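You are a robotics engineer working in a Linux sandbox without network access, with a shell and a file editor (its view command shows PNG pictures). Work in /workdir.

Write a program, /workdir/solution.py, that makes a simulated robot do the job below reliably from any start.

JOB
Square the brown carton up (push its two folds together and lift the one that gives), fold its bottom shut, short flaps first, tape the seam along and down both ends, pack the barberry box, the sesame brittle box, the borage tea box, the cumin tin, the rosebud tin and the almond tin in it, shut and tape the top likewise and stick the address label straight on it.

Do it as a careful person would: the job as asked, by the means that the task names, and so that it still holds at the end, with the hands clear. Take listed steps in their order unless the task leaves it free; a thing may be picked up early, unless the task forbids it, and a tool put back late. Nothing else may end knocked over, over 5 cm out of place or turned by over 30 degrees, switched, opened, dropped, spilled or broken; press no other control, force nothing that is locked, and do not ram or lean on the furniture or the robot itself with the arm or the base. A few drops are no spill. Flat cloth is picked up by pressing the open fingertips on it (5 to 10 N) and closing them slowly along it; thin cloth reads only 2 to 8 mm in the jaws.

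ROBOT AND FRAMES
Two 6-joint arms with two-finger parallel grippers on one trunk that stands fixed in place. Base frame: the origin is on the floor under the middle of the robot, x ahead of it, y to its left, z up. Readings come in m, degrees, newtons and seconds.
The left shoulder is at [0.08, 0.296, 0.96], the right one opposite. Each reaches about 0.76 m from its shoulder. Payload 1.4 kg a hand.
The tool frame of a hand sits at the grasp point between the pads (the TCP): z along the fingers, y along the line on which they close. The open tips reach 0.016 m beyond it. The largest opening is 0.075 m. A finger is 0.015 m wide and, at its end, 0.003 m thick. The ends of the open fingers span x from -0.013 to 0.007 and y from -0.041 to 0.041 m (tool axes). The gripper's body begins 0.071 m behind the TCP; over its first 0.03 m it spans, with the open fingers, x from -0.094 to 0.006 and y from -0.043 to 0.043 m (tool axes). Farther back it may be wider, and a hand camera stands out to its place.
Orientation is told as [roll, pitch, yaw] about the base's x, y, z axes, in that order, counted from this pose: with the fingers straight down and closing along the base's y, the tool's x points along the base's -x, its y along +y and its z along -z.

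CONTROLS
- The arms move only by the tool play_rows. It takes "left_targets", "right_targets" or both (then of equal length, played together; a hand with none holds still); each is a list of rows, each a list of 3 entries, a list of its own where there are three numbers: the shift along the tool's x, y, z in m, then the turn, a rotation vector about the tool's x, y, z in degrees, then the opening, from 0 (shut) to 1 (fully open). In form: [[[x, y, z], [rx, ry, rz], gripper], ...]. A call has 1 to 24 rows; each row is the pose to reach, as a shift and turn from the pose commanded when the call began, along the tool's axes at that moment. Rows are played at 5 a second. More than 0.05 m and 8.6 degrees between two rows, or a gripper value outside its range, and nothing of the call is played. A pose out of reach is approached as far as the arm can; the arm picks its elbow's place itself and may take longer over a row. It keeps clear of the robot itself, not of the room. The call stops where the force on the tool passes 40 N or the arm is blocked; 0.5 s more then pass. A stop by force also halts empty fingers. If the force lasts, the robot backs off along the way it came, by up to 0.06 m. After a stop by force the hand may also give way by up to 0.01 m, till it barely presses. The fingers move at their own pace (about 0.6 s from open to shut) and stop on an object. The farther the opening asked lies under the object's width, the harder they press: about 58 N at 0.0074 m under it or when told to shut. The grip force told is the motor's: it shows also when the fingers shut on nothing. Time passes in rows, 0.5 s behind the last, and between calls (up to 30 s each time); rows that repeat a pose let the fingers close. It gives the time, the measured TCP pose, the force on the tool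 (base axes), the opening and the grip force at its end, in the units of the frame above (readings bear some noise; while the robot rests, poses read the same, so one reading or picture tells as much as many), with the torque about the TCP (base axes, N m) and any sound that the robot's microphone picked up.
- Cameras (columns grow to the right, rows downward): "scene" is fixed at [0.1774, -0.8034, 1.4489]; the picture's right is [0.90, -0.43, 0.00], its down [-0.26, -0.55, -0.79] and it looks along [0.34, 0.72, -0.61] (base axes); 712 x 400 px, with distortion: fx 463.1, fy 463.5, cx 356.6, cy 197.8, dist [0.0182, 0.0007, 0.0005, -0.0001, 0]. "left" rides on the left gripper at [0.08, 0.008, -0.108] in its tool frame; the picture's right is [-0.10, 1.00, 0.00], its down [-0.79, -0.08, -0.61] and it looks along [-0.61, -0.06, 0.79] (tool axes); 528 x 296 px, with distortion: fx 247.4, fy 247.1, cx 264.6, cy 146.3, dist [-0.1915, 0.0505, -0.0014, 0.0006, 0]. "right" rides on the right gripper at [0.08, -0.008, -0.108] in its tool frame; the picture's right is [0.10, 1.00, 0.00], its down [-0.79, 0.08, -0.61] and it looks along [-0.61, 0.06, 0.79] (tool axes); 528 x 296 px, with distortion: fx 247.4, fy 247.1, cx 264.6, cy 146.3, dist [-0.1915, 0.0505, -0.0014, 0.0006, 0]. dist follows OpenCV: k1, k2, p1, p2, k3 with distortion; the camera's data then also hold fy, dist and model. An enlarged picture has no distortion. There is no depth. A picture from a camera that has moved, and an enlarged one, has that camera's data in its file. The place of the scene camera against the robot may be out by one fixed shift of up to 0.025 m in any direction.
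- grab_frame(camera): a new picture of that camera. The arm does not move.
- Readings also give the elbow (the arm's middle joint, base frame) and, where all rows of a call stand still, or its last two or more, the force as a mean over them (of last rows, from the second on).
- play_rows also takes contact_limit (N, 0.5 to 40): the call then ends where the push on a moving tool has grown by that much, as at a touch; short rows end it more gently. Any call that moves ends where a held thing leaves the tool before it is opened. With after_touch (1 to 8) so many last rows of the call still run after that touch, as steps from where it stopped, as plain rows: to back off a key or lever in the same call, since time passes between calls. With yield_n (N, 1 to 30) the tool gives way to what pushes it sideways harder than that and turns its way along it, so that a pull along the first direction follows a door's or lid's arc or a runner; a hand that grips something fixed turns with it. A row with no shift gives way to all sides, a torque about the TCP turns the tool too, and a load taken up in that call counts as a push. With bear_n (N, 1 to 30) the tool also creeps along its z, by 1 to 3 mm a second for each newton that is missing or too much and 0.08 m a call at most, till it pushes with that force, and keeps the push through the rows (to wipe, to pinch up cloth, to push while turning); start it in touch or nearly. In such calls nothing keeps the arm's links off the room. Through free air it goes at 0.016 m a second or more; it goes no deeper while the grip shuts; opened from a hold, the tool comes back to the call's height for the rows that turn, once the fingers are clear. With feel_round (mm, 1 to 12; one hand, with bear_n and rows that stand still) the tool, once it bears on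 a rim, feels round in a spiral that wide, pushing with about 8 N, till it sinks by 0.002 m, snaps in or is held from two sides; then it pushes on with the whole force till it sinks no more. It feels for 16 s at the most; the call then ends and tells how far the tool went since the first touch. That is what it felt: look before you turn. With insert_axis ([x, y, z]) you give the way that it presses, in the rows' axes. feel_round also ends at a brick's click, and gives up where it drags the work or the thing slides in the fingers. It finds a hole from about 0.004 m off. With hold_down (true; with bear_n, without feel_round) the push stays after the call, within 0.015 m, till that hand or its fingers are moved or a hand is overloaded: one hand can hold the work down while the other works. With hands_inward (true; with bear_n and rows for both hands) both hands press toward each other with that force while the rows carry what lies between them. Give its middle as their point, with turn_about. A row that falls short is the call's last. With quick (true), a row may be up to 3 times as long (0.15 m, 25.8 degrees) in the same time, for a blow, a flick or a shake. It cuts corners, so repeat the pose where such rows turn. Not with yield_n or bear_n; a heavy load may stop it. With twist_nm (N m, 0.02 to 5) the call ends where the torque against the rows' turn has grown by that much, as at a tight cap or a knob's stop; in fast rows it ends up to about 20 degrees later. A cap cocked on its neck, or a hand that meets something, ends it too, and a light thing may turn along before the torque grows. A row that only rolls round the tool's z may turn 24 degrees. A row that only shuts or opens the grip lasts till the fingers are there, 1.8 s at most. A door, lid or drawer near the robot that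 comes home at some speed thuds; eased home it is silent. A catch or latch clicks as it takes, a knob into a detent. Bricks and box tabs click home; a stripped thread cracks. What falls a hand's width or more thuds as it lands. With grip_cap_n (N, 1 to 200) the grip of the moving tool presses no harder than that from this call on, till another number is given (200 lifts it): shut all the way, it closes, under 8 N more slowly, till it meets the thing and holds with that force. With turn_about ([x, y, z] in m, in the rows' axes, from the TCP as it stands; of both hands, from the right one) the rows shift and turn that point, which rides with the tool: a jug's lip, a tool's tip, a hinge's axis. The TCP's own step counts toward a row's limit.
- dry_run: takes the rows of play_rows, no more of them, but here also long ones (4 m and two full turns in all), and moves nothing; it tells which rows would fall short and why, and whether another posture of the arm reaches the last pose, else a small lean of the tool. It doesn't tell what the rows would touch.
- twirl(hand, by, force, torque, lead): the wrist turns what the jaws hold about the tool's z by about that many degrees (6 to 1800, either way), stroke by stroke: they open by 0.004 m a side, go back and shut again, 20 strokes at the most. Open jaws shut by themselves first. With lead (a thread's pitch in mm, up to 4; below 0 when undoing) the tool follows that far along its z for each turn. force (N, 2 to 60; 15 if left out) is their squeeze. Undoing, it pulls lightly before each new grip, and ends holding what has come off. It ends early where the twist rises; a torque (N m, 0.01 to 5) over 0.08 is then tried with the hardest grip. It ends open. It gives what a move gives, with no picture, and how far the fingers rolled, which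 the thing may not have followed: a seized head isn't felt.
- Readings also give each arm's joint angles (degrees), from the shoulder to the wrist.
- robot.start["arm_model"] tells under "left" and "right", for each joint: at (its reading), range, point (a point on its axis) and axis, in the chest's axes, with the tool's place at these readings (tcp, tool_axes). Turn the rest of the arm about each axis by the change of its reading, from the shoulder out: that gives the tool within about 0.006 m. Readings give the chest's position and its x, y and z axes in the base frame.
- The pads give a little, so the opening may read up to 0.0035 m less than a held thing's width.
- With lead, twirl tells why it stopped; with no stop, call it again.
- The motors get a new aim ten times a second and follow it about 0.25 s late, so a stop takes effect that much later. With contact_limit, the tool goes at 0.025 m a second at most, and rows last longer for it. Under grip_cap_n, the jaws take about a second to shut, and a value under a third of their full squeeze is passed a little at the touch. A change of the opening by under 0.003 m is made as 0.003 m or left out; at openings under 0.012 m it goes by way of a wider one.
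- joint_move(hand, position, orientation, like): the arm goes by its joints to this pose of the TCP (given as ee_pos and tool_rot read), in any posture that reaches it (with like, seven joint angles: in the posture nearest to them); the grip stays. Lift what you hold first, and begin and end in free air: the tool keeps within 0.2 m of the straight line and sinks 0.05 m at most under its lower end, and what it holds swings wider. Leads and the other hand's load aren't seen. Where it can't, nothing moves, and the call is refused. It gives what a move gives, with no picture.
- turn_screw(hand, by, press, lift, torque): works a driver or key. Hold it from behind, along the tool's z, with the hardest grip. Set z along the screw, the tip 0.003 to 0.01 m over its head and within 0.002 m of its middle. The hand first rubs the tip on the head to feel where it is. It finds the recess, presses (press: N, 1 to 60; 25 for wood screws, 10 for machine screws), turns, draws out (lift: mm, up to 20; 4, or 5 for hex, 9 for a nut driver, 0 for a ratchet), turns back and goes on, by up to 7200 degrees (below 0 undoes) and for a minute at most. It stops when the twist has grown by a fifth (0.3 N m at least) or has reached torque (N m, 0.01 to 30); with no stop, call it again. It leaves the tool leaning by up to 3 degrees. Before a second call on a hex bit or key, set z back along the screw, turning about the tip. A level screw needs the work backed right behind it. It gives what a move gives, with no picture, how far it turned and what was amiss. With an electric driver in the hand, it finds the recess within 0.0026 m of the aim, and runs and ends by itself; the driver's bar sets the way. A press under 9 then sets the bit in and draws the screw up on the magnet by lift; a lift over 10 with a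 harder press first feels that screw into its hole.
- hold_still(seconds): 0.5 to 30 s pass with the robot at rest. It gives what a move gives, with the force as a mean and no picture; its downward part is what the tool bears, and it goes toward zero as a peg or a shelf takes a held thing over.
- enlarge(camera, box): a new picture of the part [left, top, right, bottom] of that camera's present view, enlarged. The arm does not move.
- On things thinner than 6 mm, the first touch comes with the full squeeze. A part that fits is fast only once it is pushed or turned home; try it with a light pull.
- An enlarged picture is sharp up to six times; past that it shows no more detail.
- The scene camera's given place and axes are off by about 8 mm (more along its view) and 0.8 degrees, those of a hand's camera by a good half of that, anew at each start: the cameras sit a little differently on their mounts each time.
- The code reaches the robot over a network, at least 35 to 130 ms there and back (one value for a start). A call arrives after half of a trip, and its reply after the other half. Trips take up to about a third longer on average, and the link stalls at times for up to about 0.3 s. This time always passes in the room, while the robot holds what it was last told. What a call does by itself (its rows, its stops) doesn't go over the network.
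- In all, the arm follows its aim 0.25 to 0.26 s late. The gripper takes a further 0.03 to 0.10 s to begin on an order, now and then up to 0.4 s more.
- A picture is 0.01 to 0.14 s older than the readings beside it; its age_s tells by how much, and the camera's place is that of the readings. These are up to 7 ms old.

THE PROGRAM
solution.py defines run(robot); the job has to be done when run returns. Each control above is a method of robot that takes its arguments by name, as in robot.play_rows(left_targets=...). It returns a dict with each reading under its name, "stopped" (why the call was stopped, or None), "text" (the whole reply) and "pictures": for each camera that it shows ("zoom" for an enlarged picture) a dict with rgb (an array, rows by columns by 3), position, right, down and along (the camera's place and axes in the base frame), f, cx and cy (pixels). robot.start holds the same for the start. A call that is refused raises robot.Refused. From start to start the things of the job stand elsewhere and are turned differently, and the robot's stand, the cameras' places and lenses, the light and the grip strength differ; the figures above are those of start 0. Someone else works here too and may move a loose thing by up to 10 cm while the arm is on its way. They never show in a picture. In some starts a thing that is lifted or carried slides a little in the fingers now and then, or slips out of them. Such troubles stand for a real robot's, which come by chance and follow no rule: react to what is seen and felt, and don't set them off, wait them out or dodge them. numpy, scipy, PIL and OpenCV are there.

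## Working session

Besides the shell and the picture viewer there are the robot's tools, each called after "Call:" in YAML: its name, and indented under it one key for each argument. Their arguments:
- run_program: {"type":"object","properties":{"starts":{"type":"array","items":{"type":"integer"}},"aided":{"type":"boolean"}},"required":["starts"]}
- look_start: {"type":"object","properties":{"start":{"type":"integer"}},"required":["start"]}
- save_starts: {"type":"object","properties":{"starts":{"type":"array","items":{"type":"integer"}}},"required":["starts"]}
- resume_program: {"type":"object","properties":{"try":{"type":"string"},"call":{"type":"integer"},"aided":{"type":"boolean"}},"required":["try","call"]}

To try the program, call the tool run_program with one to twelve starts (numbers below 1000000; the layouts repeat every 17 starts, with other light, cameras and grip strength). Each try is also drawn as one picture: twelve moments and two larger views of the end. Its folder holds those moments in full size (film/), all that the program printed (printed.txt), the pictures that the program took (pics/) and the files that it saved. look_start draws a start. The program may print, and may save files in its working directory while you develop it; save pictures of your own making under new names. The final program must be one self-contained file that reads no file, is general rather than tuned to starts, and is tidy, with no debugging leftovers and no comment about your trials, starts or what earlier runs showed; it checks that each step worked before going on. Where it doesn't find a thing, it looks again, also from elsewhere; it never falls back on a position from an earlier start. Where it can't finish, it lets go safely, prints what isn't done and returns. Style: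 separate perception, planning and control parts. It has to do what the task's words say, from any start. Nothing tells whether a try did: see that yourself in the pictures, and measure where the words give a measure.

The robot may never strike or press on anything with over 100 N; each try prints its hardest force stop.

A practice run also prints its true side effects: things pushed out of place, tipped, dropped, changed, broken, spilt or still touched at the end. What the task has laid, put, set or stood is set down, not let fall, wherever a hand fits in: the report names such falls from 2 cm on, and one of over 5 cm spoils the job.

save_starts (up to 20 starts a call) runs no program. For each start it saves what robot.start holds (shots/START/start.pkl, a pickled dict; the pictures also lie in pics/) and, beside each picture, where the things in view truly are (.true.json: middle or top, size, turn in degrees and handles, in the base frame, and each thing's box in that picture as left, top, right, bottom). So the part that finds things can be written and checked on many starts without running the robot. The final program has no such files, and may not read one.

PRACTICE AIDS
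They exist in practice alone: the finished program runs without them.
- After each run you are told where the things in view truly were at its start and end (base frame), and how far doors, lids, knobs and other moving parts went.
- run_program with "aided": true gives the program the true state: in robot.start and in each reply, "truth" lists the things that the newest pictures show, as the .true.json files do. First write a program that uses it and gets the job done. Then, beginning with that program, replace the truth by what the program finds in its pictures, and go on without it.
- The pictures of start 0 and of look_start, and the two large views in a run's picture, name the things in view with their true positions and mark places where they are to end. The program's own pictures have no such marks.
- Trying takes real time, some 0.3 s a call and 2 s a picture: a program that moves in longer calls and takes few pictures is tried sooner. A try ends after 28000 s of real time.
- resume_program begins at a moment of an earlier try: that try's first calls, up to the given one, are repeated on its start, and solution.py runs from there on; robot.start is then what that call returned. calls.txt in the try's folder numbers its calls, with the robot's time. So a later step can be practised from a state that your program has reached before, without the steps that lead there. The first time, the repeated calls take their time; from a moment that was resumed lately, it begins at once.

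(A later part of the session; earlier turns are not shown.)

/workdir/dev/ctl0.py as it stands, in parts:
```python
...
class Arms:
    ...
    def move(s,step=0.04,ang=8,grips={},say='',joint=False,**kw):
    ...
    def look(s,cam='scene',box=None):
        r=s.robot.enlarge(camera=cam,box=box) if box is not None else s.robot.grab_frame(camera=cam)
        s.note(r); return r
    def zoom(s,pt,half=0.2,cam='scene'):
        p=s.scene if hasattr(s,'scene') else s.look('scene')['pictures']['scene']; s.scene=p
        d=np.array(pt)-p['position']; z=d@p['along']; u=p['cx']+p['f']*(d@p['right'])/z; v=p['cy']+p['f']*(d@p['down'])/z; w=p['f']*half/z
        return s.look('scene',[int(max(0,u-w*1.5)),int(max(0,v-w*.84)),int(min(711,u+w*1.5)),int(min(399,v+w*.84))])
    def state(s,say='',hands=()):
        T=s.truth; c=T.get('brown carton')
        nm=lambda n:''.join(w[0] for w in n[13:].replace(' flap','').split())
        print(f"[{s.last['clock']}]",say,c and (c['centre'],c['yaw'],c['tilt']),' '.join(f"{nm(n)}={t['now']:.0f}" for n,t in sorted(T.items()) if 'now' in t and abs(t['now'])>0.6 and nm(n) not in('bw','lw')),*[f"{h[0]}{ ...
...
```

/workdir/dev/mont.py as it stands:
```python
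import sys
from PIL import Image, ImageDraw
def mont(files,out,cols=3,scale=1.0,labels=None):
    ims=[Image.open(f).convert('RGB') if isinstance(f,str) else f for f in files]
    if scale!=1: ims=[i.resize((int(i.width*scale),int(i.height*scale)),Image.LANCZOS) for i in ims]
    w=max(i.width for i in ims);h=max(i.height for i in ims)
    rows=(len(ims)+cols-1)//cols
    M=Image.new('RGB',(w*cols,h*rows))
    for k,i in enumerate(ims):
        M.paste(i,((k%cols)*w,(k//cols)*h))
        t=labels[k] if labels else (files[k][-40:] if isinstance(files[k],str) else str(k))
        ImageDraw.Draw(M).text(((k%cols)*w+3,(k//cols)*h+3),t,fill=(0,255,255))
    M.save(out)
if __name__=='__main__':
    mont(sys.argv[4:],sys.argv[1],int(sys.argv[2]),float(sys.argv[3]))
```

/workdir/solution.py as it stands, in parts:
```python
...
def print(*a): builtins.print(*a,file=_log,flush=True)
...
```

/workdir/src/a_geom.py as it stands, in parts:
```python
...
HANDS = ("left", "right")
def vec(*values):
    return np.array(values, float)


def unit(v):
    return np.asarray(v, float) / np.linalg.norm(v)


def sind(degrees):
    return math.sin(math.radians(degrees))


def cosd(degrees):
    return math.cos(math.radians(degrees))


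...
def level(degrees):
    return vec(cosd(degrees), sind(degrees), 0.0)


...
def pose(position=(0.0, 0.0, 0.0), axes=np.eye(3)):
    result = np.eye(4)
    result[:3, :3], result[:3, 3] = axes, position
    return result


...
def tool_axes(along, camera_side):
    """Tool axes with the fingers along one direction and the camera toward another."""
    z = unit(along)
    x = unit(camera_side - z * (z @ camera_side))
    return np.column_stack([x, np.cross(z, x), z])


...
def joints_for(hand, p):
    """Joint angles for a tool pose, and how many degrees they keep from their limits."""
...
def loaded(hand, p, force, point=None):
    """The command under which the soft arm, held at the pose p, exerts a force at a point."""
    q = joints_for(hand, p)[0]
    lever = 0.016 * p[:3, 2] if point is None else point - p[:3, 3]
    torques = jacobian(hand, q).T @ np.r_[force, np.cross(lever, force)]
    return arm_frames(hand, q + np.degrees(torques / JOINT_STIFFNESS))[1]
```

```bash
cd /workdir; ls; ls runs; cat src/a_geom.py
```

```text
__pycache__
dev
pics
runs
shots
solution.py
src
start0
view
002_start13
003_start12
004_start13
005_start13
006_start13
007_start13
008_start13
009_start13
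010_start13
011_start13
012_start13
import math

import cv2
import numpy as np
from scipy import ndimage, optimize
from scipy.spatial.transform import Rotation

# ======================================================================================
# Geometry
# ======================================================================================

X, Y, Z = np.eye(3)
FINGERS_DOWN = np.diag([-1.0, 1.0, -1.0])
HANDS = ("left", "right")


def vec(*values):
    return np.array(values, float)


def unit(v):
    return np.asarray(v, float) / np.linalg.norm(v)


def sind(degrees):
    return math.sin(math.radians(degrees))


def cosd(degrees):
    return math.cos(math.radians(degrees))


def wrap(degrees, period=360.0):
    return (degrees + period / 2) % period - period / 2


def heading(v):
    return math.degrees(math.atan2(v[1], v[0]))


def level(degrees):
    return vec(cosd(degrees), sind(degrees), 0.0)


def turn(axis, degrees):
    return Rotation.from_rotvec(unit(axis) * math.radians(degrees)).as_matrix()


def turn_vector(matrix):
    """The rotation vector of a matrix, in degrees."""
    return Rotation.from_matrix(matrix[:3, :3]).as_rotvec(degrees=True)


def pose(position=(0.0, 0.0, 0.0), axes=np.eye(3)):
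    result = np.eye(4)
    result[:3, :3], result[:3, 3] = axes, position
    return result


def inverse(p):
    return pose(-p[:3, :3].T @ p[:3, 3], p[:3, :3].T)


def apply(p, points):
    return np.asarray(points, float) @ p[:3, :3].T + p[:3, 3]


def shifted(p, shift):
    return pose(p[:3, 3] + shift, p[:3, :3])


def turned_about(p, point, axis, degrees):
    r = turn(axis, degrees)
    return pose(point + r @ (p[:3, 3] - point), r @ p[:3, :3])


def blend(a, b, share):
    step = Rotation.from_rotvec(turn_vector(a[:3, :3].T @ b[:3, :3]) * share, degrees=True)
    return pose(a[:3, 3] + (b[:3, 3] - a[:3, 3]) * share, a[:3, :3] @ step.as_matrix())


def gap(a, b):
    """Distance and angle between two poses."""
    return np.linalg.norm(a[:3, 3] - b[:3, 3]), np.linalg.norm(turn_vector(a[:3, :3].T @ b[:3, :3]))


def tool_axes(along, camera_side):
    """Tool axes with the fingers along one direction and the camera toward another."""
    z = unit(along)
    x = unit(camera_side - z * (z @ camera_side))
    return np.column_stack([x, np.cross(z, x), z])


def from_angles(roll, pitch, yaw):
    return Rotation.from_euler("xyz", [roll, pitch, yaw], degrees=True).as_matrix() @ FINGERS_DOWN


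# ======================================================================================
# The arms' kinematics: base yaw, shoulder, elbow, wrist pitch, wrist yaw, roll
# ======================================================================================

ARM_BASE = {"left": vec(0.06, 0.3, 0.96), "right": vec(0.06, -0.3, 0.96)}
SHOULDER_OUT, UPPER_ARM, FOREARM, FOREARM_BEND, WRIST_LINK = 0.02, 0.264, 0.2524, 13.77, 0.074
WRIST_TO_TCP = vec(0.044, 0.0, 0.1666)
JOINT_LOW = vec(-140, -88, 2, -88, -88, -118)
JOINT_HIGH = vec(140, 118, 175, 88, 88, 118)


def joints_for(hand, p):
    """Joint angles for a tool pose, and how many degrees they keep from their limits."""
    wrist = p[:3, 3] - p[:3, :3] @ WRIST_TO_TCP - ARM_BASE[hand]
    yaw = heading(wrist)
    out, side = level(yaw), level(yaw + 90)
    z = p[:3, 2]
    swing = math.degrees(math.asin(max(-1.0, min(1.0, z @ side))))
    pitch = math.degrees(math.atan2(z @ out, z[2]))
    pitch += 360 * (pitch < -60)
    r = wrist @ out - SHOULDER_OUT - WRIST_LINK * sind(pitch)
    h = wrist[2] - WRIST_LINK * cosd(pitch)
    cosine = (r * r + h * h - UPPER_ARM ** 2 - FOREARM ** 2) / (2 * UPPER_ARM * FOREARM)
    bend = math.degrees(math.acos(max(-1.0, min(1.0, cosine))))
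    shoulder = math.degrees(math.atan2(r, h) - math.atan2(FOREARM * sind(bend), UPPER_ARM + FOREARM * cosd(bend)))
    elbow = bend + FOREARM_BEND
    x0 = -sind(pitch) * Z + cosd(pitch) * out
    roll = math.degrees(math.atan2(np.cross(z, x0) @ p[:3, 0], x0 @ p[:3, 0]))
    q = vec(yaw, shoulder, elbow, pitch - shoulder - elbow, swing, roll)
    stretch = (UPPER_ARM + FOREARM - math.hypot(r, h)) * 1000
    return q, min(np.min(q - JOINT_LOW), np.min(JOINT_HIGH - q), stretch)


def arm_frames(hand, q):
    """Shoulder, elbow, wrist pitch and wrist points, and the tool pose, for joint angles."""
    out, side = level(q[0]), level(q[0] + 90)

    def link(angle):
        return sind(angle) * out + cosd(angle) * Z

    pitch = q[1] + q[2] + q[3]
    shoulder = ARM_BASE[hand] + SHOULDER_OUT * out
    elbow = shoulder + UPPER_ARM * link(q[1])
    knuckle = elbow + FOREARM * link(q[1] + q[2] - FOREARM_BEND)
    wrist = knuckle + WRIST_LINK * link(pitch)
    z = cosd(q[4]) * link(pitch) + sind(q[4]) * side
    x0 = link(pitch + 90)
    x = cosd(q[5]) * x0 + sind(q[5]) * np.cross(z, x0)
    axes = np.column_stack([x, np.cross(z, x), z])
    return np.array([shoulder, elbow, knuckle, wrist]), pose(wrist + axes @ WRIST_TO_TCP, axes)


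def reach_margin(hand, poses):
    return min(joints_for(hand, p)[1] for p in poses)


JOINT_STIFFNESS = vec(78, 78, 78, 11, 11, 10)


def jacobian(hand, q):
    here = arm_frames(hand, q)[1]
    columns = []
    for step in np.eye(6) * 0.01:
        there = arm_frames(hand, q + step)[1]
        columns.append(np.r_[np.degrees(there[:3, 3] - here[:3, 3]), turn_vector(there[:3, :3] @ here[:3, :3].T)])
    return np.column_stack(columns) / 0.01


def loaded(hand, p, force, point=None):
    """The command under which the soft arm, held at the pose p, exerts a force at a point."""
    q = joints_for(hand, p)[0]
    lever = 0.016 * p[:3, 2] if point is None else point - p[:3, 3]
    torques = jacobian(hand, q).T @ np.r_[force, np.cross(lever, force)]
    return arm_frames(hand, q + np.degrees(torques / JOINT_STIFFNESS))[1]
```

```bash
cd /workdir; cat dev/ctl0.py; cat dev/mk.sh; cat dev/log.sh; cat dev/show.py; ls dev
```

```text
# ---- exploration control
import time, pickle
np.set_printoptions(precision=4,suppress=True,linewidth=160)
REC=[]
class Arms:
    verbose=False
    def __init__(s,robot):
        s.robot=robot; s.last=robot.start
        if 'left_ee_pos' not in s.last: s.last=robot.hold_still(seconds=0.5)
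        s.cmd={h:s.meas(h) for h in HANDS}
        s.grip={h:(0.0 if s.last[h+'_grip_force']>5 else min(1.0,s.last[h+'_grip_width']/0.075)) for h in HANDS}
        s.truth={}; s.note(s.last)
    def note(s,r):
        for t in r.get('truth',[]): s.truth[t['name']]=t
    def meas(s,h): return pose(s.last[h+'_ee_pos'],from_angles(*s.last[h+'_tool_rot']))
    def force(s,h): return np.array(s.last[h+'_ft_force'])
    def play(s,paths,grips={},say='',**kw):
        n=max(len(p) for p in paths.values())
        for k in range(0,n,24):
            args={}; ends={}
            for h,p in paths.items():
                p=(list(p)+[p[-1]]*(n-len(p)))[k:k+24]; inv=inverse(s.cmd[h]); s.grip[h]=grips.get(h,s.grip[h])
                args[h+'_targets']=[[[float(x) for x in (inv@t)[:3,3]],[float(x) for x in turn_vector(inv@t)],float(s.grip[h])] for t in p]; ends[h]=p[-1]
            r=s.robot.play_rows(**args,**kw); s.last=r; s.note(r)
            extra=[l for l in r['text'].split('\n') if not l.startswith(('left_','right_','chest','clock','left joints','right joints'))]
            bad=r['stopped'] or any('short' in l for l in extra)
            for h in paths: s.cmd[h]=s.meas(h) if bad else ends[h]
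            if bad or s.verbose: print(f"[{r['clock']}] {say}",*[f"{h[0]} {np.array(r[h+'_ee_pos'])} err{np.round((s.meas(h)[:3,3]-ends[h][:3,3])*1000,1)} {gap(s.meas(h),ends[h])[1]:.1f}d F{s.force(h)} w{r[h+'_grip_width']}" for h in paths],(r['stopped'] or '')[:70],*[l[:150] for l in extra if l!=r['stopped']])
            REC.append((r['clock'],{h:s.cmd[h].copy() for h in HANDS},{k:v for k,v in r.items() if k not in('text','pictures')},bool(bad))); pickle.dump(REC,open('moves.pkl','wb'))
            if bad: break
        return r
    def line(s,a,way,step=0.04,ang=8):
        out=[]
        for b in way:
            d,t=gap(a,b); n=int(max(1,math.ceil(d/step-1e-6),math.ceil(t/ang-1e-6)))
            out+=[blend(a,b,k/n) for k in range(1,n+1)]; a=b
        return out
    def jline(s,h,a,b):
        qa,qb=joints_for(h,a)[0],joints_for(h,b)[0]
        pts=[arm_frames(h,qa+(qb-qa)*k/200)[1] for k in range(1,200)]+[b]; out=[]; prev=a
        for i,p in enumerate(pts):
            if i==len(pts)-1 or gap(prev,pts[i+1])[0]>0.04 or gap(prev,pts[i+1])[1]>7.5: out.append(p); prev=p
        return out
    def move(s,step=0.04,ang=8,grips={},say='',joint=False,**kw):
        paths={}
        for h in HANDS:
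            if h in kw:
                w=kw.pop(h); w=[w] if isinstance(w,np.ndarray) else w
                m=reach_margin(h,w)
                if m<1: print('  !! margin',h,m,[joints_for(h,t)[0].round() for t in w if joints_for(h,t)[1]<1][:1])
                if joint:
                    paths[h]=[]; a=s.cmd[h]
                    for b in w: paths[h]+=s.jline(h,a,b); a=b
                else: paths[h]=s.line(s.cmd[h],w,step,ang)
        return s.play(paths,grips,say,**kw)
    def fix(s,h,T):
        e=T[:3,3]-s.meas(h)[:3,3]
        return s.move(**{h:shifted(s.cmd[h],e)},say='fix')
    def setgrip(s,h,g,**kw): return s.play({h:[s.cmd[h]]},{h:g},'grip',**kw)
    def look(s,cam='scene',box=None):
        r=s.robot.enlarge(camera=cam,box=box) if box is not None else s.robot.grab_frame(camera=cam)
        s.note(r); return r
    def zoom(s,pt,half=0.2,cam='scene'):
        p=s.scene if hasattr(s,'scene') else s.look('scene')['pictures']['scene']; s.scene=p
        d=np.array(pt)-p['position']; z=d@p['along']; u=p['cx']+p['f']*(d@p['right'])/z; v=p['cy']+p['f']*(d@p['down'])/z; w=p['f']*half/z
        return s.look('scene',[int(max(0,u-w*1.5)),int(max(0,v-w*.84)),int(min(711,u+w*1.5)),int(min(399,v+w*.84))])
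    def state(s,say='',hands=()):
        T=s.truth; c=T.get('brown carton')
        nm=lambda n:''.join(w[0] for w in n[13:].replace(' flap','').split())
        print(f"[{s.last['clock']}]",say,c and (c['centre'],c['yaw'],c['tilt']),' '.join(f"{nm(n)}={t['now']:.0f}" for n,t in sorted(T.items()) if 'now' in t and abs(t['now'])>0.6 and nm(n) not in('bw','lw')),*[f"{h[0]}{s.meas(h)[:3,3]} F{s.force(h)}" for h in hands])
def tip(p,R,back=0.016): return pose(np.array(p)-R[:,2]*back,R)

import builtins
_log=open('log.txt','w')
def print(*a): builtins.print(*a,file=_log,flush=True)
def zoomat(A,cam,pt,w):
    p=A.look(cam)['pictures'][cam]
    d=np.array(pt)-p['position']; z=d@p['along']; x=d@p['right']/z; y=d@p['down']/z; s=1+p['dist'][0]*(x*x+y*y)+p['dist'][1]*(x*x+y*y)**2
    u=p['cx']+p['f']*x*s; v=p['cy']+p['f']*y*s
    H,W=p['rgb'].shape[:2]; u=min(max(u,w),W-w-1); v=min(max(v,w*.56),H-w*.56-1)
    return A.look(cam,[int(u-w),int(v-w*.56),int(u+w),int(v+w*.56)])
#!/bin/bash
# usage: mk.sh exp.py  -> solution.py for exploration
cd /workdir; cat src/a_geom.py dev/ctl0.py "$@" > solution.py; python3 -m py_compile solution.py
#!/bin/bash
cd /workdir; d=$(ls -d runs/${1}* | tail -1); echo $d; cat $(find $d -name log.txt) | cut -c1-260; tail -n 12 $d/printed.txt
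import sys,glob
sys.path.insert(0,'/workdir/dev')
from mont import mont
d=sorted(glob.glob('/workdir/runs/*'))[-1] if len(sys.argv)<4 else glob.glob('/workdir/runs/'+sys.argv[3]+'*')[0]
f=[x for x in sorted(glob.glob(d+'/pics/*.png')) if '/000_' not in x and '_scene' not in x]
mont(f,'/workdir/view/a.png',int(sys.argv[1]),float(sys.argv[2]),[x.split('/')[-1] for x in f]); print(d,len(f))
base0.py
bp.py
ctl0.py
e1.py
e2.py
fitk.py
log.sh
mk.sh
mont.py
s1.py
show.py
top.py
```

View /workdir/start0/pics/000_scene.png

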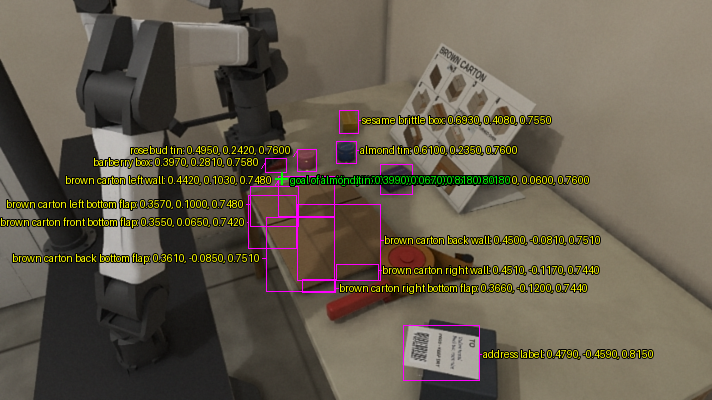

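```bash
cd /workdir; cat dev/e2.py; echo ------; cat dev/s1.py; echo ------; tail -n 45 solution.py; python3 -c "
import json
d=json.load(open('shots/13/pics/000_scene.true.json'))
for t in (d if isinstance(d,list) else d['things']): print(json.dumps(t)[:420])
"; ls view
```

```text
def run(robot):
    A=Arms(robot); C=vec(0.397,0.088,0.74); v=X; u=Y
    P=lambda a,b,z: C+u*a+v*b+Z*z
    RR=tool_axes(-Z*cosd(30)+u*sind(30),-v)
    ML=A.meas('left'); M0=A.meas('right'); a0=42
    arc=lambda a: P(-0.11-0.15*cosd(a),0,0.15*sind(a))
    for aa in((48,54,60),(66,72,78),(84,90),(95,100),(103,106)):
        W=[]
        for a in aa:
            M=shifted(M0,arc(a)-arc(a0)); d=unit(P(0.11,0,0)-arc(a)); W.append(loaded('right',M,d*4))
        A.move(left=loaded('left',ML,-u*3-Z),right=W,step=0.008)
        A.state(a,HANDS)
    A.zoom(P(0,0,0.08))
    A.move(left=ML,right=shifted(M,-u*0.03+Z*0.03),step=0.008); A.state('released')
    A.move(left=shifted(ML,Z*0.2+u*0.05),right=shifted(M,-u*0.12+Z*0.03)); A.state('released')
    A.zoom(P(0,0,0.08))
    A.last=robot.hold_still(seconds=10); A.note(A.last); A.state('10s')
    for n,t in A.truth.items():
        if 'now' in t: print(n,t['centre'],t['pivot'],t.get('handles'))
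------
exec(open('src/a_geom.py').read())
def grip(alpha,gx=-0.195,flip=1): return pose((gx,0.037,-0.003),tool_axes(-Z*cosd(alpha)+X*sind(alpha),-X*flip))
def gunpose(c,t,s,d,h):
    gx=-Z*cosd(h)-t*sind(h); gz=np.cross(Z,t)
    return pose(c+t*s+Z*d,np.column_stack([gx,np.cross(gz,gx),gz]))
def path(c,t,h0,h1=55):
    return [gunpose(c,t,*a) for a in((-0.14,-0.04,h0),(-0.122,0.012,h0),(0,0.012,(h0+h1)/2),(0.122,0.012,h1),(0.122,-0.08,h1),(0.122,-0.08,h1-25))]
for alpha in (0,15,30,45):
  for h0 in (-20,0,15):
    res=[]
    for cx,cy in((0.40,0.0),(0.45,0.0),(0.45,0.1),(0.4,-0.08),(0.5,-0.05)):
        best=max((min(reach_margin('right',[g@grip(alpha) for g in path(vec(cx,cy,z),level(a),h0)]) for z in(0.84,0.915)),a) for a in range(0,360,10))
        res.append(f'{best[0]:5.0f}@{best[1]:3d}')
    print(alpha,h0,*res)
------
    def fix(s,h,T):
        e=T[:3,3]-s.meas(h)[:3,3]
        return s.move(**{h:shifted(s.cmd[h],e)},say='fix')
    def setgrip(s,h,g,**kw): return s.play({h:[s.cmd[h]]},{h:g},'grip',**kw)
    def look(s,cam='scene',box=None):
        r=s.robot.enlarge(camera=cam,box=box) if box is not None else s.robot.grab_frame(camera=cam)
        s.note(r); return r
    def zoom(s,pt,half=0.2,cam='scene'):
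        p=s.scene if hasattr(s,'scene') else s.look('scene')['pictures']['scene']; s.scene=p
        d=np.array(pt)-p['position']; z=d@p['along']; u=p['cx']+p['f']*(d@p['right'])/z; v=p['cy']+p['f']*(d@p['down'])/z; w=p['f']*half/z
        return s.look('scene',[int(max(0,u-w*1.5)),int(max(0,v-w*.84)),int(min(711,u+w*1.5)),int(min(399,v+w*.84))])
    def state(s,say='',hands=()):
        T=s.truth; c=T.get('brown carton')
        nm=lambda n:''.join(w[0] for w in n[13:].replace(' flap','').split())
        print(f"[{s.last['clock']}]",say,c and (c['centre'],c['yaw'],c['tilt']),' '.join(f"{nm(n)}={t['now']:.0f}" for n,t in sorted(T.items()) if 'now' in t and abs(t['now'])>0.6 and nm(n) not in('bw','lw')),*[f"{h[0]}{s.meas(h)[:3,3]} F{s.force(h)}" for h in hands])
def tip(p,R,back=0.016): return pose(np.array(p)-R[:,2]*back,R)

import builtins
_log=open('log.txt','w')
def print(*a): builtins.print(*a,file=_log,flush=True)
def zoomat(A,cam,pt,w):
    p=A.look(cam)['pictures'][cam]
    d=np.array(pt)-p['position']; z=d@p['along']; x=d@p['right']/z; y=d@p['down']/z; s=1+p['dist'][0]*(x*x+y*y)+p['dist'][1]*(x*x+y*y)**2
    u=p['cx']+p['f']*x*s; v=p['cy']+p['f']*y*s
    H,W=p['rgb'].shape[:2]; u=min(max(u,w),W-w-1); v=min(max(v,w*.56),H-w*.56-1)
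    return A.look(cam,[int(u-w),int(v-w*.56),int(u+w),int(v+w*.56)])
def run(robot):
    A=Arms(robot); C=vec(0.397,0.088,0.74); v=X; u=Y
    P=lambda a,b,z: C+u*a+v*b+Z*z
    RR=tool_axes(-Z*cosd(30)+u*sind(30),-v)
    ML=A.meas('left'); M0=A.meas('right'); a0=42
    arc=lambda a: P(-0.11-0.15*cosd(a),0,0.15*sind(a))
    for aa in((48,54,60),(66,72,78),(84,90),(95,100),(103,106)):
        W=[]
        for a in aa:
            M=shifted(M0,arc(a)-arc(a0)); d=unit(P(0.11,0,0)-arc(a)); W.append(loaded('right',M,d*4))
        A.move(left=loaded('left',ML,-u*3-Z),right=W,step=0.008)
        A.state(a,HANDS)
    A.zoom(P(0,0,0.08))
    A.move(left=ML,right=shifted(M,-u*0.03+Z*0.03),step=0.008); A.state('released')
    A.move(left=shifted(ML,Z*0.2+u*0.05),right=shifted(M,-u*0.12+Z*0.03)); A.state('released')
    A.zoom(P(0,0,0.08))
    A.last=robot.hold_still(seconds=10); A.note(A.last); A.state('10s')
    for n,t in A.truth.items():
        if 'now' in t: print(n,t['centre'],t['pivot'],t.get('handles'))
{"name": "brown carton", "centre": [0.398, 0.084, 0.742], "size": [0.22, 0.101, 0.004], "yaw": -90.0, "tilt": 0, "foot_top_z": [0.74, 0.743]}
{"name": "barberry box", "centre": [0.627, 0.404, 0.758], "size": [0.084, 0.05, 0.036], "yaw": -34.0, "tilt": 0, "foot_top_z": [0.74, 0.776], "box": [278, 138, 311, 158]}
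{"name": "brown carton inside", "top": [0.353, 0.084, 0.818], "size": [0.208, 0.138], "yaw": -90.0}
{"name": "sesame brittle box", "centre": [0.387, 0.292, 0.755], "size": [0.09, 0.048, 0.03], "yaw": 38.0, "tilt": 0, "foot_top_z": [0.74, 0.77], "box": [209, 174, 243, 203]}
{"name": "borage tea box", "centre": [0.587, 0.266, 0.76], "size": [0.072, 0.046, 0.04], "yaw": -62.0, "tilt": 0, "foot_top_z": [0.74, 0.78], "box": [286, 157, 320, 185]}
{"name": "cumin tin", "centre": [0.424, 0.397, 0.759], "size": [0.05, 0.05, 0.038], "yaw": -56.0, "tilt": 0, "foot_top_z": [0.74, 0.778]}
{"name": "rosebud tin", "centre": [0.282, 0.316, 0.76], "size": [0.052, 0.052, 0.04], "yaw": 137.0, "tilt": 0, "foot_top_z": [0.74, 0.78], "box": [166, 180, 192, 205]}
{"name": "almond tin", "centre": [0.305, 0.409, 0.76], "size": [0.054, 0.054, 0.04], "yaw": -60.0, "tilt": 0, "foot_top_z": [0.74, 0.78], "box": [165, 162, 191, 183]}
{"name": "address label", "centre": [0.558, -0.449, 0.815], "size": [0.076, 0.114, 0.0], "yaw": -81.0, "tilt": 0, "foot_top_z": [0.814, 0.816], "box": [449, 308, 538, 375]}
{"name": "brown carton back bottom flap", "centre": [0.308, -0.065, 0.751], "handles": [[0.278, -0.101, 0.751]], "moves": "turns", "axis": [-0.01, -1.0, 0.0], "pivot": [0.346, -0.065, 0.751], "now": 0.0, "shut_open": [90.0, 0.0], "box": [210, 246, 289, 326]}
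{"name": "brown carton right bottom flap", "centre": [0.311, -0.1, 0.744], "handles": [[0.282, -0.076, 0.744]], "moves": "turns", "axis": [0.01, 1.0, -0.03], "pivot": [0.35, -0.101, 0.744], "now": -0.0, "shut_open": [90.0, 0.0], "box": [249, 310, 290, 327]}
{"name": "brown carton front bottom flap", "centre": [0.309, 0.085, 0.742], "handles": [[0.279, 0.121, 0.742]], "moves": "turns", "axis": [0.01, 1.0, 0.0], "pivot": [0.347, 0.084, 0.742], "now": 0.0, "shut_open": [90.0, 0.0], "box": [190, 224, 244, 280]}
{"name": "brown carton left bottom flap", "centre": [0.313, 0.12, 0.748], "handles": [[0.283, 0.096, 0.749]], "moves": "turns", "axis": [-0.01, -1.0, 0.03], "pivot": [0.351, 0.12, 0.748], "now": 0.0, "shut_open": [90.0, 0.0], "box": [192, 213, 247, 256]}
{"name": "brown carton back wall", "centre": [0.397, -0.066, 0.751], "moves": "turns", "axis": [-1.0, 0.01, 0.0], "pivot": [0.396, -0.176, 0.749], "now": 178.0, "shut_open": [90.0, 0.0], "box": [245, 231, 340, 311]}
{"name": "brown carton right wall", "centre": [0.396, -0.101, 0.744], "moves": "turns", "axis": [-1.0, 0.01, 0.0], "pivot": [0.397, -0.026, 0.743], "now": 2.0, "shut_open": [90.0, 0.0], "box": [291, 293, 339, 312]}
{"name": "brown carton left wall", "centre": [0.398, 0.119, 0.748], "moves": "turns", "axis": [-1.0, 0.01, 0.0], "pivot": [0.397, 0.044, 0.749], "now": 2.0, "shut_open": [90.0, 0.0], "box": [225, 202, 289, 245]}
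a.png
b.png
```

```bash
cd /workdir; ls runs/00[2-4]*/pics | head -60; cat runs/012_start13/calls.txt | tail -30 | cut -c1-150; cat runs/012_start13/printed.txt; cat runs/011_start13/log.txt | cut -c1-220
```

```text
runs/002_start13/pics:
000_left.json
000_left.png
000_right.json
000_right.png
000_scene.json
000_scene.png
001_zoom.json
001_zoom.png
002_zoom.json
002_zoom.png
003_zoom.json
003_zoom.png
004_zoom.json
004_zoom.png

runs/003_start12/pics:
000_left.json
000_left.png
000_right.json
000_right.png
000_scene.json
000_scene.png
003_right.json
003_right.png
004_zoom.json
004_zoom.png
006_right.json
006_right.png
007_zoom.json
007_zoom.png
010_left.json
010_left.png
011_zoom.json
011_zoom.png
012_zoom.json
012_zoom.png
013_zoom.json
013_zoom.png
014_zoom.json
014_zoom.png

runs/004_start13/pics:
000_left.json
000_left.png
000_right.json
000_right.png
000_scene.json
000_scene.png
003_left.json
003_left.png
004_right.json
004_right.png
009_left.json
009_left.png
010_right.json
010_right.png
011_scene.json
011_scene.png
012_zoom.json
8 10.1 s play_rows
9 10.9 s play_rows
10 11.7 s play_rows
11 13.5 s play_rows
12 14.9 s play_rows
13 16.4 s play_rows
14 17.8 s play_rows
15 17.9 s grab_frame
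16 18.0 s enlarge
17 18.1 s grab_frame
18 18.2 s enlarge
19 18.3 s grab_frame
20 19.7 s play_rows
21 20.9 s play_rows
22 22.6 s play_rows
23 24.0 s play_rows
24 26.0 s play_rows
25 26.1 s grab_frame
26 26.2 s enlarge
27 28.4 s play_rows
28 30.2 s play_rows
29 31.6 s play_rows
30 33.1 s play_rows
31 34.3 s play_rows
32 34.4 s grab_frame
33 34.5 s enlarge
34 36.6 s play_rows
35 38.4 s play_rows
36 38.5 s enlarge
37 49.2 s hold_still
[13.5] 0.004 0.007 ([0.398, 0.085, 0.742], -91.0, 0) rw=2 l[0.398  0.2035 0.7544] F[0.8 1.  0. ] r[ 0.3966 -0.1828  0.763 ] F[-0.8 -1.7  0.4]
[16.4] 6 ([0.396, 0.085, 0.746], -91.0, 2) rw=2 l[0.3974 0.2021 0.755 ] F[ 0.3  5.6 -0.9] r[ 0.3905 -0.1824  0.7791] F[-0.3 -5.  -1.1]
[17.8] 10 ([0.395, 0.085, 0.747], -91.0, 3) rw=2 l[0.3966 0.2011 0.7552] F[-0.9  8.9 -1.3] r[ 0.3907 -0.1812  0.7813] F[ 2.2 -8.7 -1.3]
[19.7] 14 ([0.395, 0.084, 0.742], -91.0, 0) rw=9 l[0.3969 0.1996 0.7552] F[-0.2 12.4 -1. ] r[ 0.3899 -0.18    0.7833] F[  2.3 -12.9  -0.7]
[20.9] 12 ([0.396, 0.084, 0.742], -91.0, 0) rw=12 l[0.3969 0.1995 0.7551] F[ 0.6 13.7  1.6] r[ 0.3897 -0.1784  0.7896] F[ -4.6 -15.3   0.2]
[22.6] 20 ([0.397, 0.084, 0.744], -91.0, 1) rw=16 l[0.3977 0.201  0.7549] F[ 4.3  8.6 -2.8] r[ 0.3922 -0.1755  0.8078] F[ 0.4 -8.2 -2.2]
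[24.0] 30 ([0.397, 0.085, 0.748], -91.0, 3) rw=20 l[0.3982 0.203  0.7546] F[ 0.4  5.3 -0.2] r[ 0.3921 -0.1698  0.8285] F[-0.5 -6.3 -0.8]
[26.0] 45 ([0.397, 0.088, 0.744], -91.0, 1) rw=40 l[0.3984 0.2063 0.7541] F[ 1.4  3.5 -2.1] r[ 0.3927 -0.1445  0.8584] F[ 3.7 -3.2 -0.2]
```

View /workdir/runs/002_start13/pics/002_zoom.png

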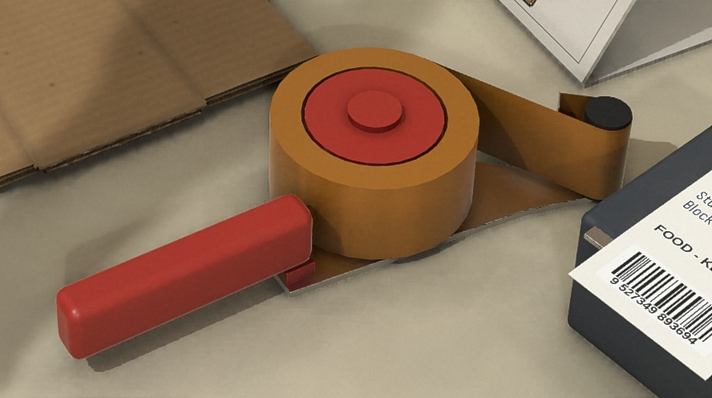

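```bash
cd /workdir; python3 dev/mont.py view/a.png 3 0.75 runs/003_start12/pics/0{04,07,11,12,13,14}_zoom.png; ls runs/012_start13/pics runs/012_start13
```

```text
runs/012_start13:
calls.txt
film
film.png
log.txt
moves.pkl
pics
printed.txt
solution.py

runs/012_start13/pics:
033_zoom.json
033_zoom.png
040_scene.json
040_scene.png
041_zoom.json
041_zoom.png
044_zoom.json
044_zoom.png
```

View /workdir/view/a.png

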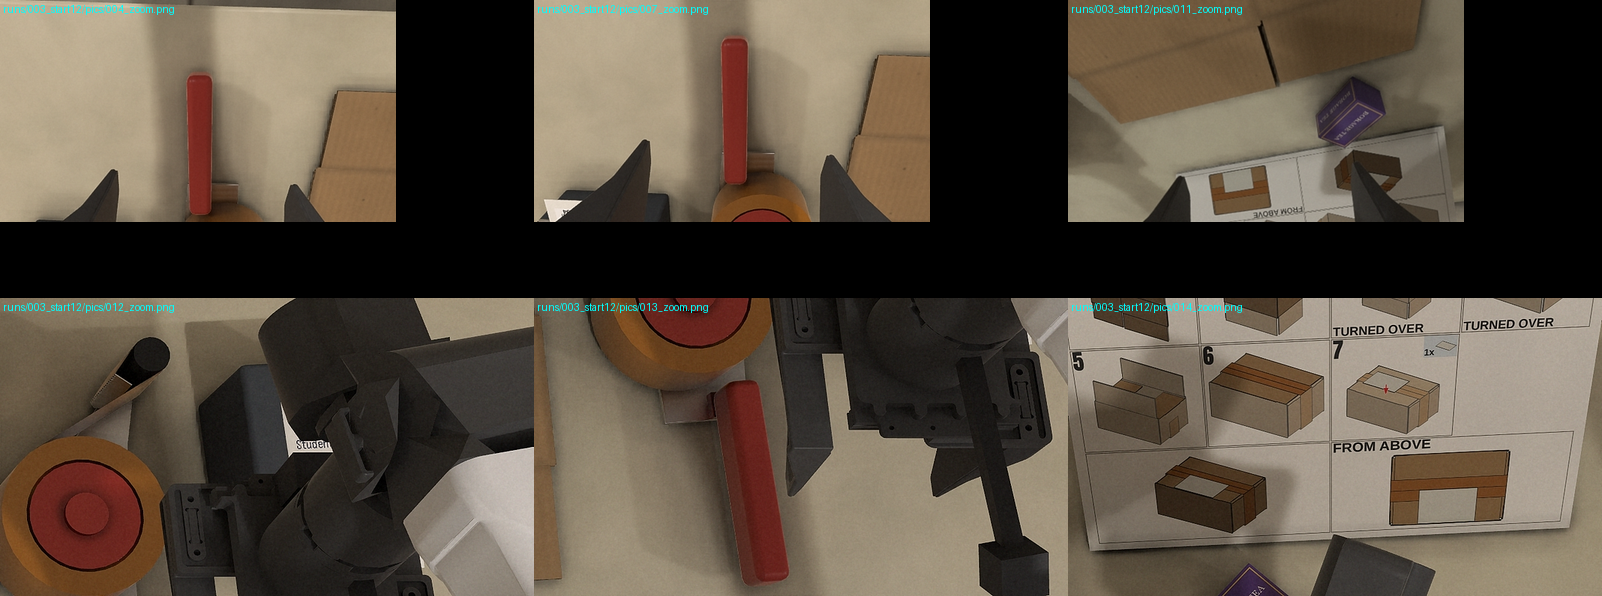

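```bash
cd /workdir
cat > dev/s2.py <<'E'
exec(open('src/a_geom.py').read())
np.set_printoptions(precision=3,suppress=True,linewidth=160)
def clamp(hand,c,u,lam,p,cam):
    s=1 if hand=='left' else -1
    v=np.cross(u,Z); n=-Z*cosd(p)+v*sind(p)
    z=-s*u*sind(lam)+n*cosd(lam)
    return pose(c+s*u*0.11-z*0.016,tool_axes(z,-s*u*cam))
for cam in(1,-1):
  for lam in(45,55,65):
    for c,yaw in((vec(.40,.03,.815),90),(vec(.40,.03,.88),90),(vec(.48,.05,.88),90),(vec(.42,0,.88),115)):
        ok=[p for p in range(-70,111,5) if min(joints_for(h,clamp(h,c,level(yaw),lam,p,cam))[1] for h in HANDS)>6]
        print(cam,lam,c,yaw,ok and (ok[0],ok[-1]))
E
python3 dev/s2.py
```

```text
1 45 [0.4   0.03  0.815] 90 (-40, 60)
1 45 [0.4  0.03 0.88] 90 (-30, 70)
1 45 [0.48 0.05 0.88] 90 (-15, 80)
1 45 [0.42 0.   0.88] 115 []
1 55 [0.4   0.03  0.815] 90 (-45, 60)
1 55 [0.4  0.03 0.88] 90 (-35, 70)
1 55 [0.48 0.05 0.88] 90 (-20, 80)
1 55 [0.42 0.   0.88] 115 []
1 65 [0.4   0.03  0.815] 90 (-45, 60)
1 65 [0.4  0.03 0.88] 90 (-40, 70)
1 65 [0.48 0.05 0.88] 90 (-20, 85)
1 65 [0.42 0.   0.88] 115 []
-1 45 [0.4   0.03  0.815] 90 (-35, 55)
-1 45 [0.4  0.03 0.88] 90 (-25, 65)
-1 45 [0.48 0.05 0.88] 90 (-15, 75)
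-1 45 [0.42 0.   0.88] 115 (5, 70)
-1 55 [0.4   0.03  0.815] 90 (-35, 55)
-1 55 [0.4  0.03 0.88] 90 (-30, 65)
-1 55 [0.48 0.05 0.88] 90 (-15, 75)
-1 55 [0.42 0.   0.88] 115 []
-1 65 [0.4   0.03  0.815] 90 (-40, 50)
-1 65 [0.4  0.03 0.88] 90 (-30, 65)
-1 65 [0.48 0.05 0.88] 90 (-15, 75)
-1 65 [0.42 0.   0.88] 115 []
```

```bash
cd /workdir; cat >> dev/ctl0.py <<'E'
def cframe(A):
    T=A.truth; g=lambda n:T.get('brown carton '+n)
    u=unit(np.array((g('front bottom flap') or {}).get('axis',[0,0,0]))-np.array((g('back bottom flap') or {}).get('axis',[0,0,0]))*0+1e-9)
    v=-unit(np.array((g('right wall') or g('left wall') or g('back wall'))['axis']))
    u=unit(u-v*(u@v))
    return pose(T['brown carton']['centre'],np.column_stack([u,v,np.cross(v,u)*1.0]))
def clamp(hand,c,u,lam,p,cam=-1,out=0.0):
    s=1 if hand=='left' else -1
    v=np.cross(u,Z); n=-Z*cosd(p)+v*sind(p)
    z=-s*u*sind(lam)+n*cosd(lam)
    return pose(c+s*u*(0.11+out)-z*0.016,tool_axes(z,-s*u*cam))
SG={'left':1,'right':-1}
E
cat > dev/e3.py <<'E'
def run(robot):
    A=Arms(robot); A.look('scene'); A.state('start',HANDS)
    c0=np.array(A.truth['brown carton']['centre']); u=level(A.truth['brown carton']['yaw']+180); 
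    c=vec(c0[0],c0[1]-0.01,0.74+0.075); lam=60
    K=lambda h,c,p,out=0:clamp(h,c,u,lam,p,out=out)
    A.move(left=K('left',c+Z*0.12,30,0.04),right=K('right',c+Z*0.12,30,0.12),joint=True,grips={'left':1,'right':1})
    A.move(left=K('left',c,57,0.02),right=K('right',c-Z*0.015,57,0.11)); A.state('down',HANDS)
    A.zoom(c,0.25)
    A.move(left=K('left',c,57,0.0),right=[K('right',c-Z*0.007,57,0.05),K('right',c,57,0.0)],step=0.012); A.state('closed',HANDS)
    Fq=lambda h,c,p,F:loaded(h,K(h,c,p),-SG[h]*u*F)
    A.move(**{h:Fq(h,c,57,7) for h in HANDS},step=0.008); A.state('7N',HANDS)
    A.zoom(c,0.25)
    c1=vec(0.41,0.04,0.74+0.15)
    A.move(**{h:[Fq(h,c+(c1-c)*k/5,57,7) for k in range(1,6)] for h in HANDS}); A.state('up',HANDS)
    c2=vec(0.39,0.04,0.74+0.15)
    A.move(**{h:[Fq(h,c1+(c2-c1)*k/15,57-6*k,7) for k in range(1,16)] for h in HANDS}); A.state('turned',HANDS)
    A.zoom(c2,0.25)
    c3=c2-Z*0.027
    A.move(**{h:Fq(h,c3,-33,7) for h in HANDS},step=0.007); A.state('set',HANDS)
    A.move(**{h:K(h,c3,-33,0.05) for h in HANDS},step=0.007); A.state('free',HANDS)
    A.zoom(c2,0.25)
E
dev/mk.sh dev/e3.py
```

```text
(no output)
```

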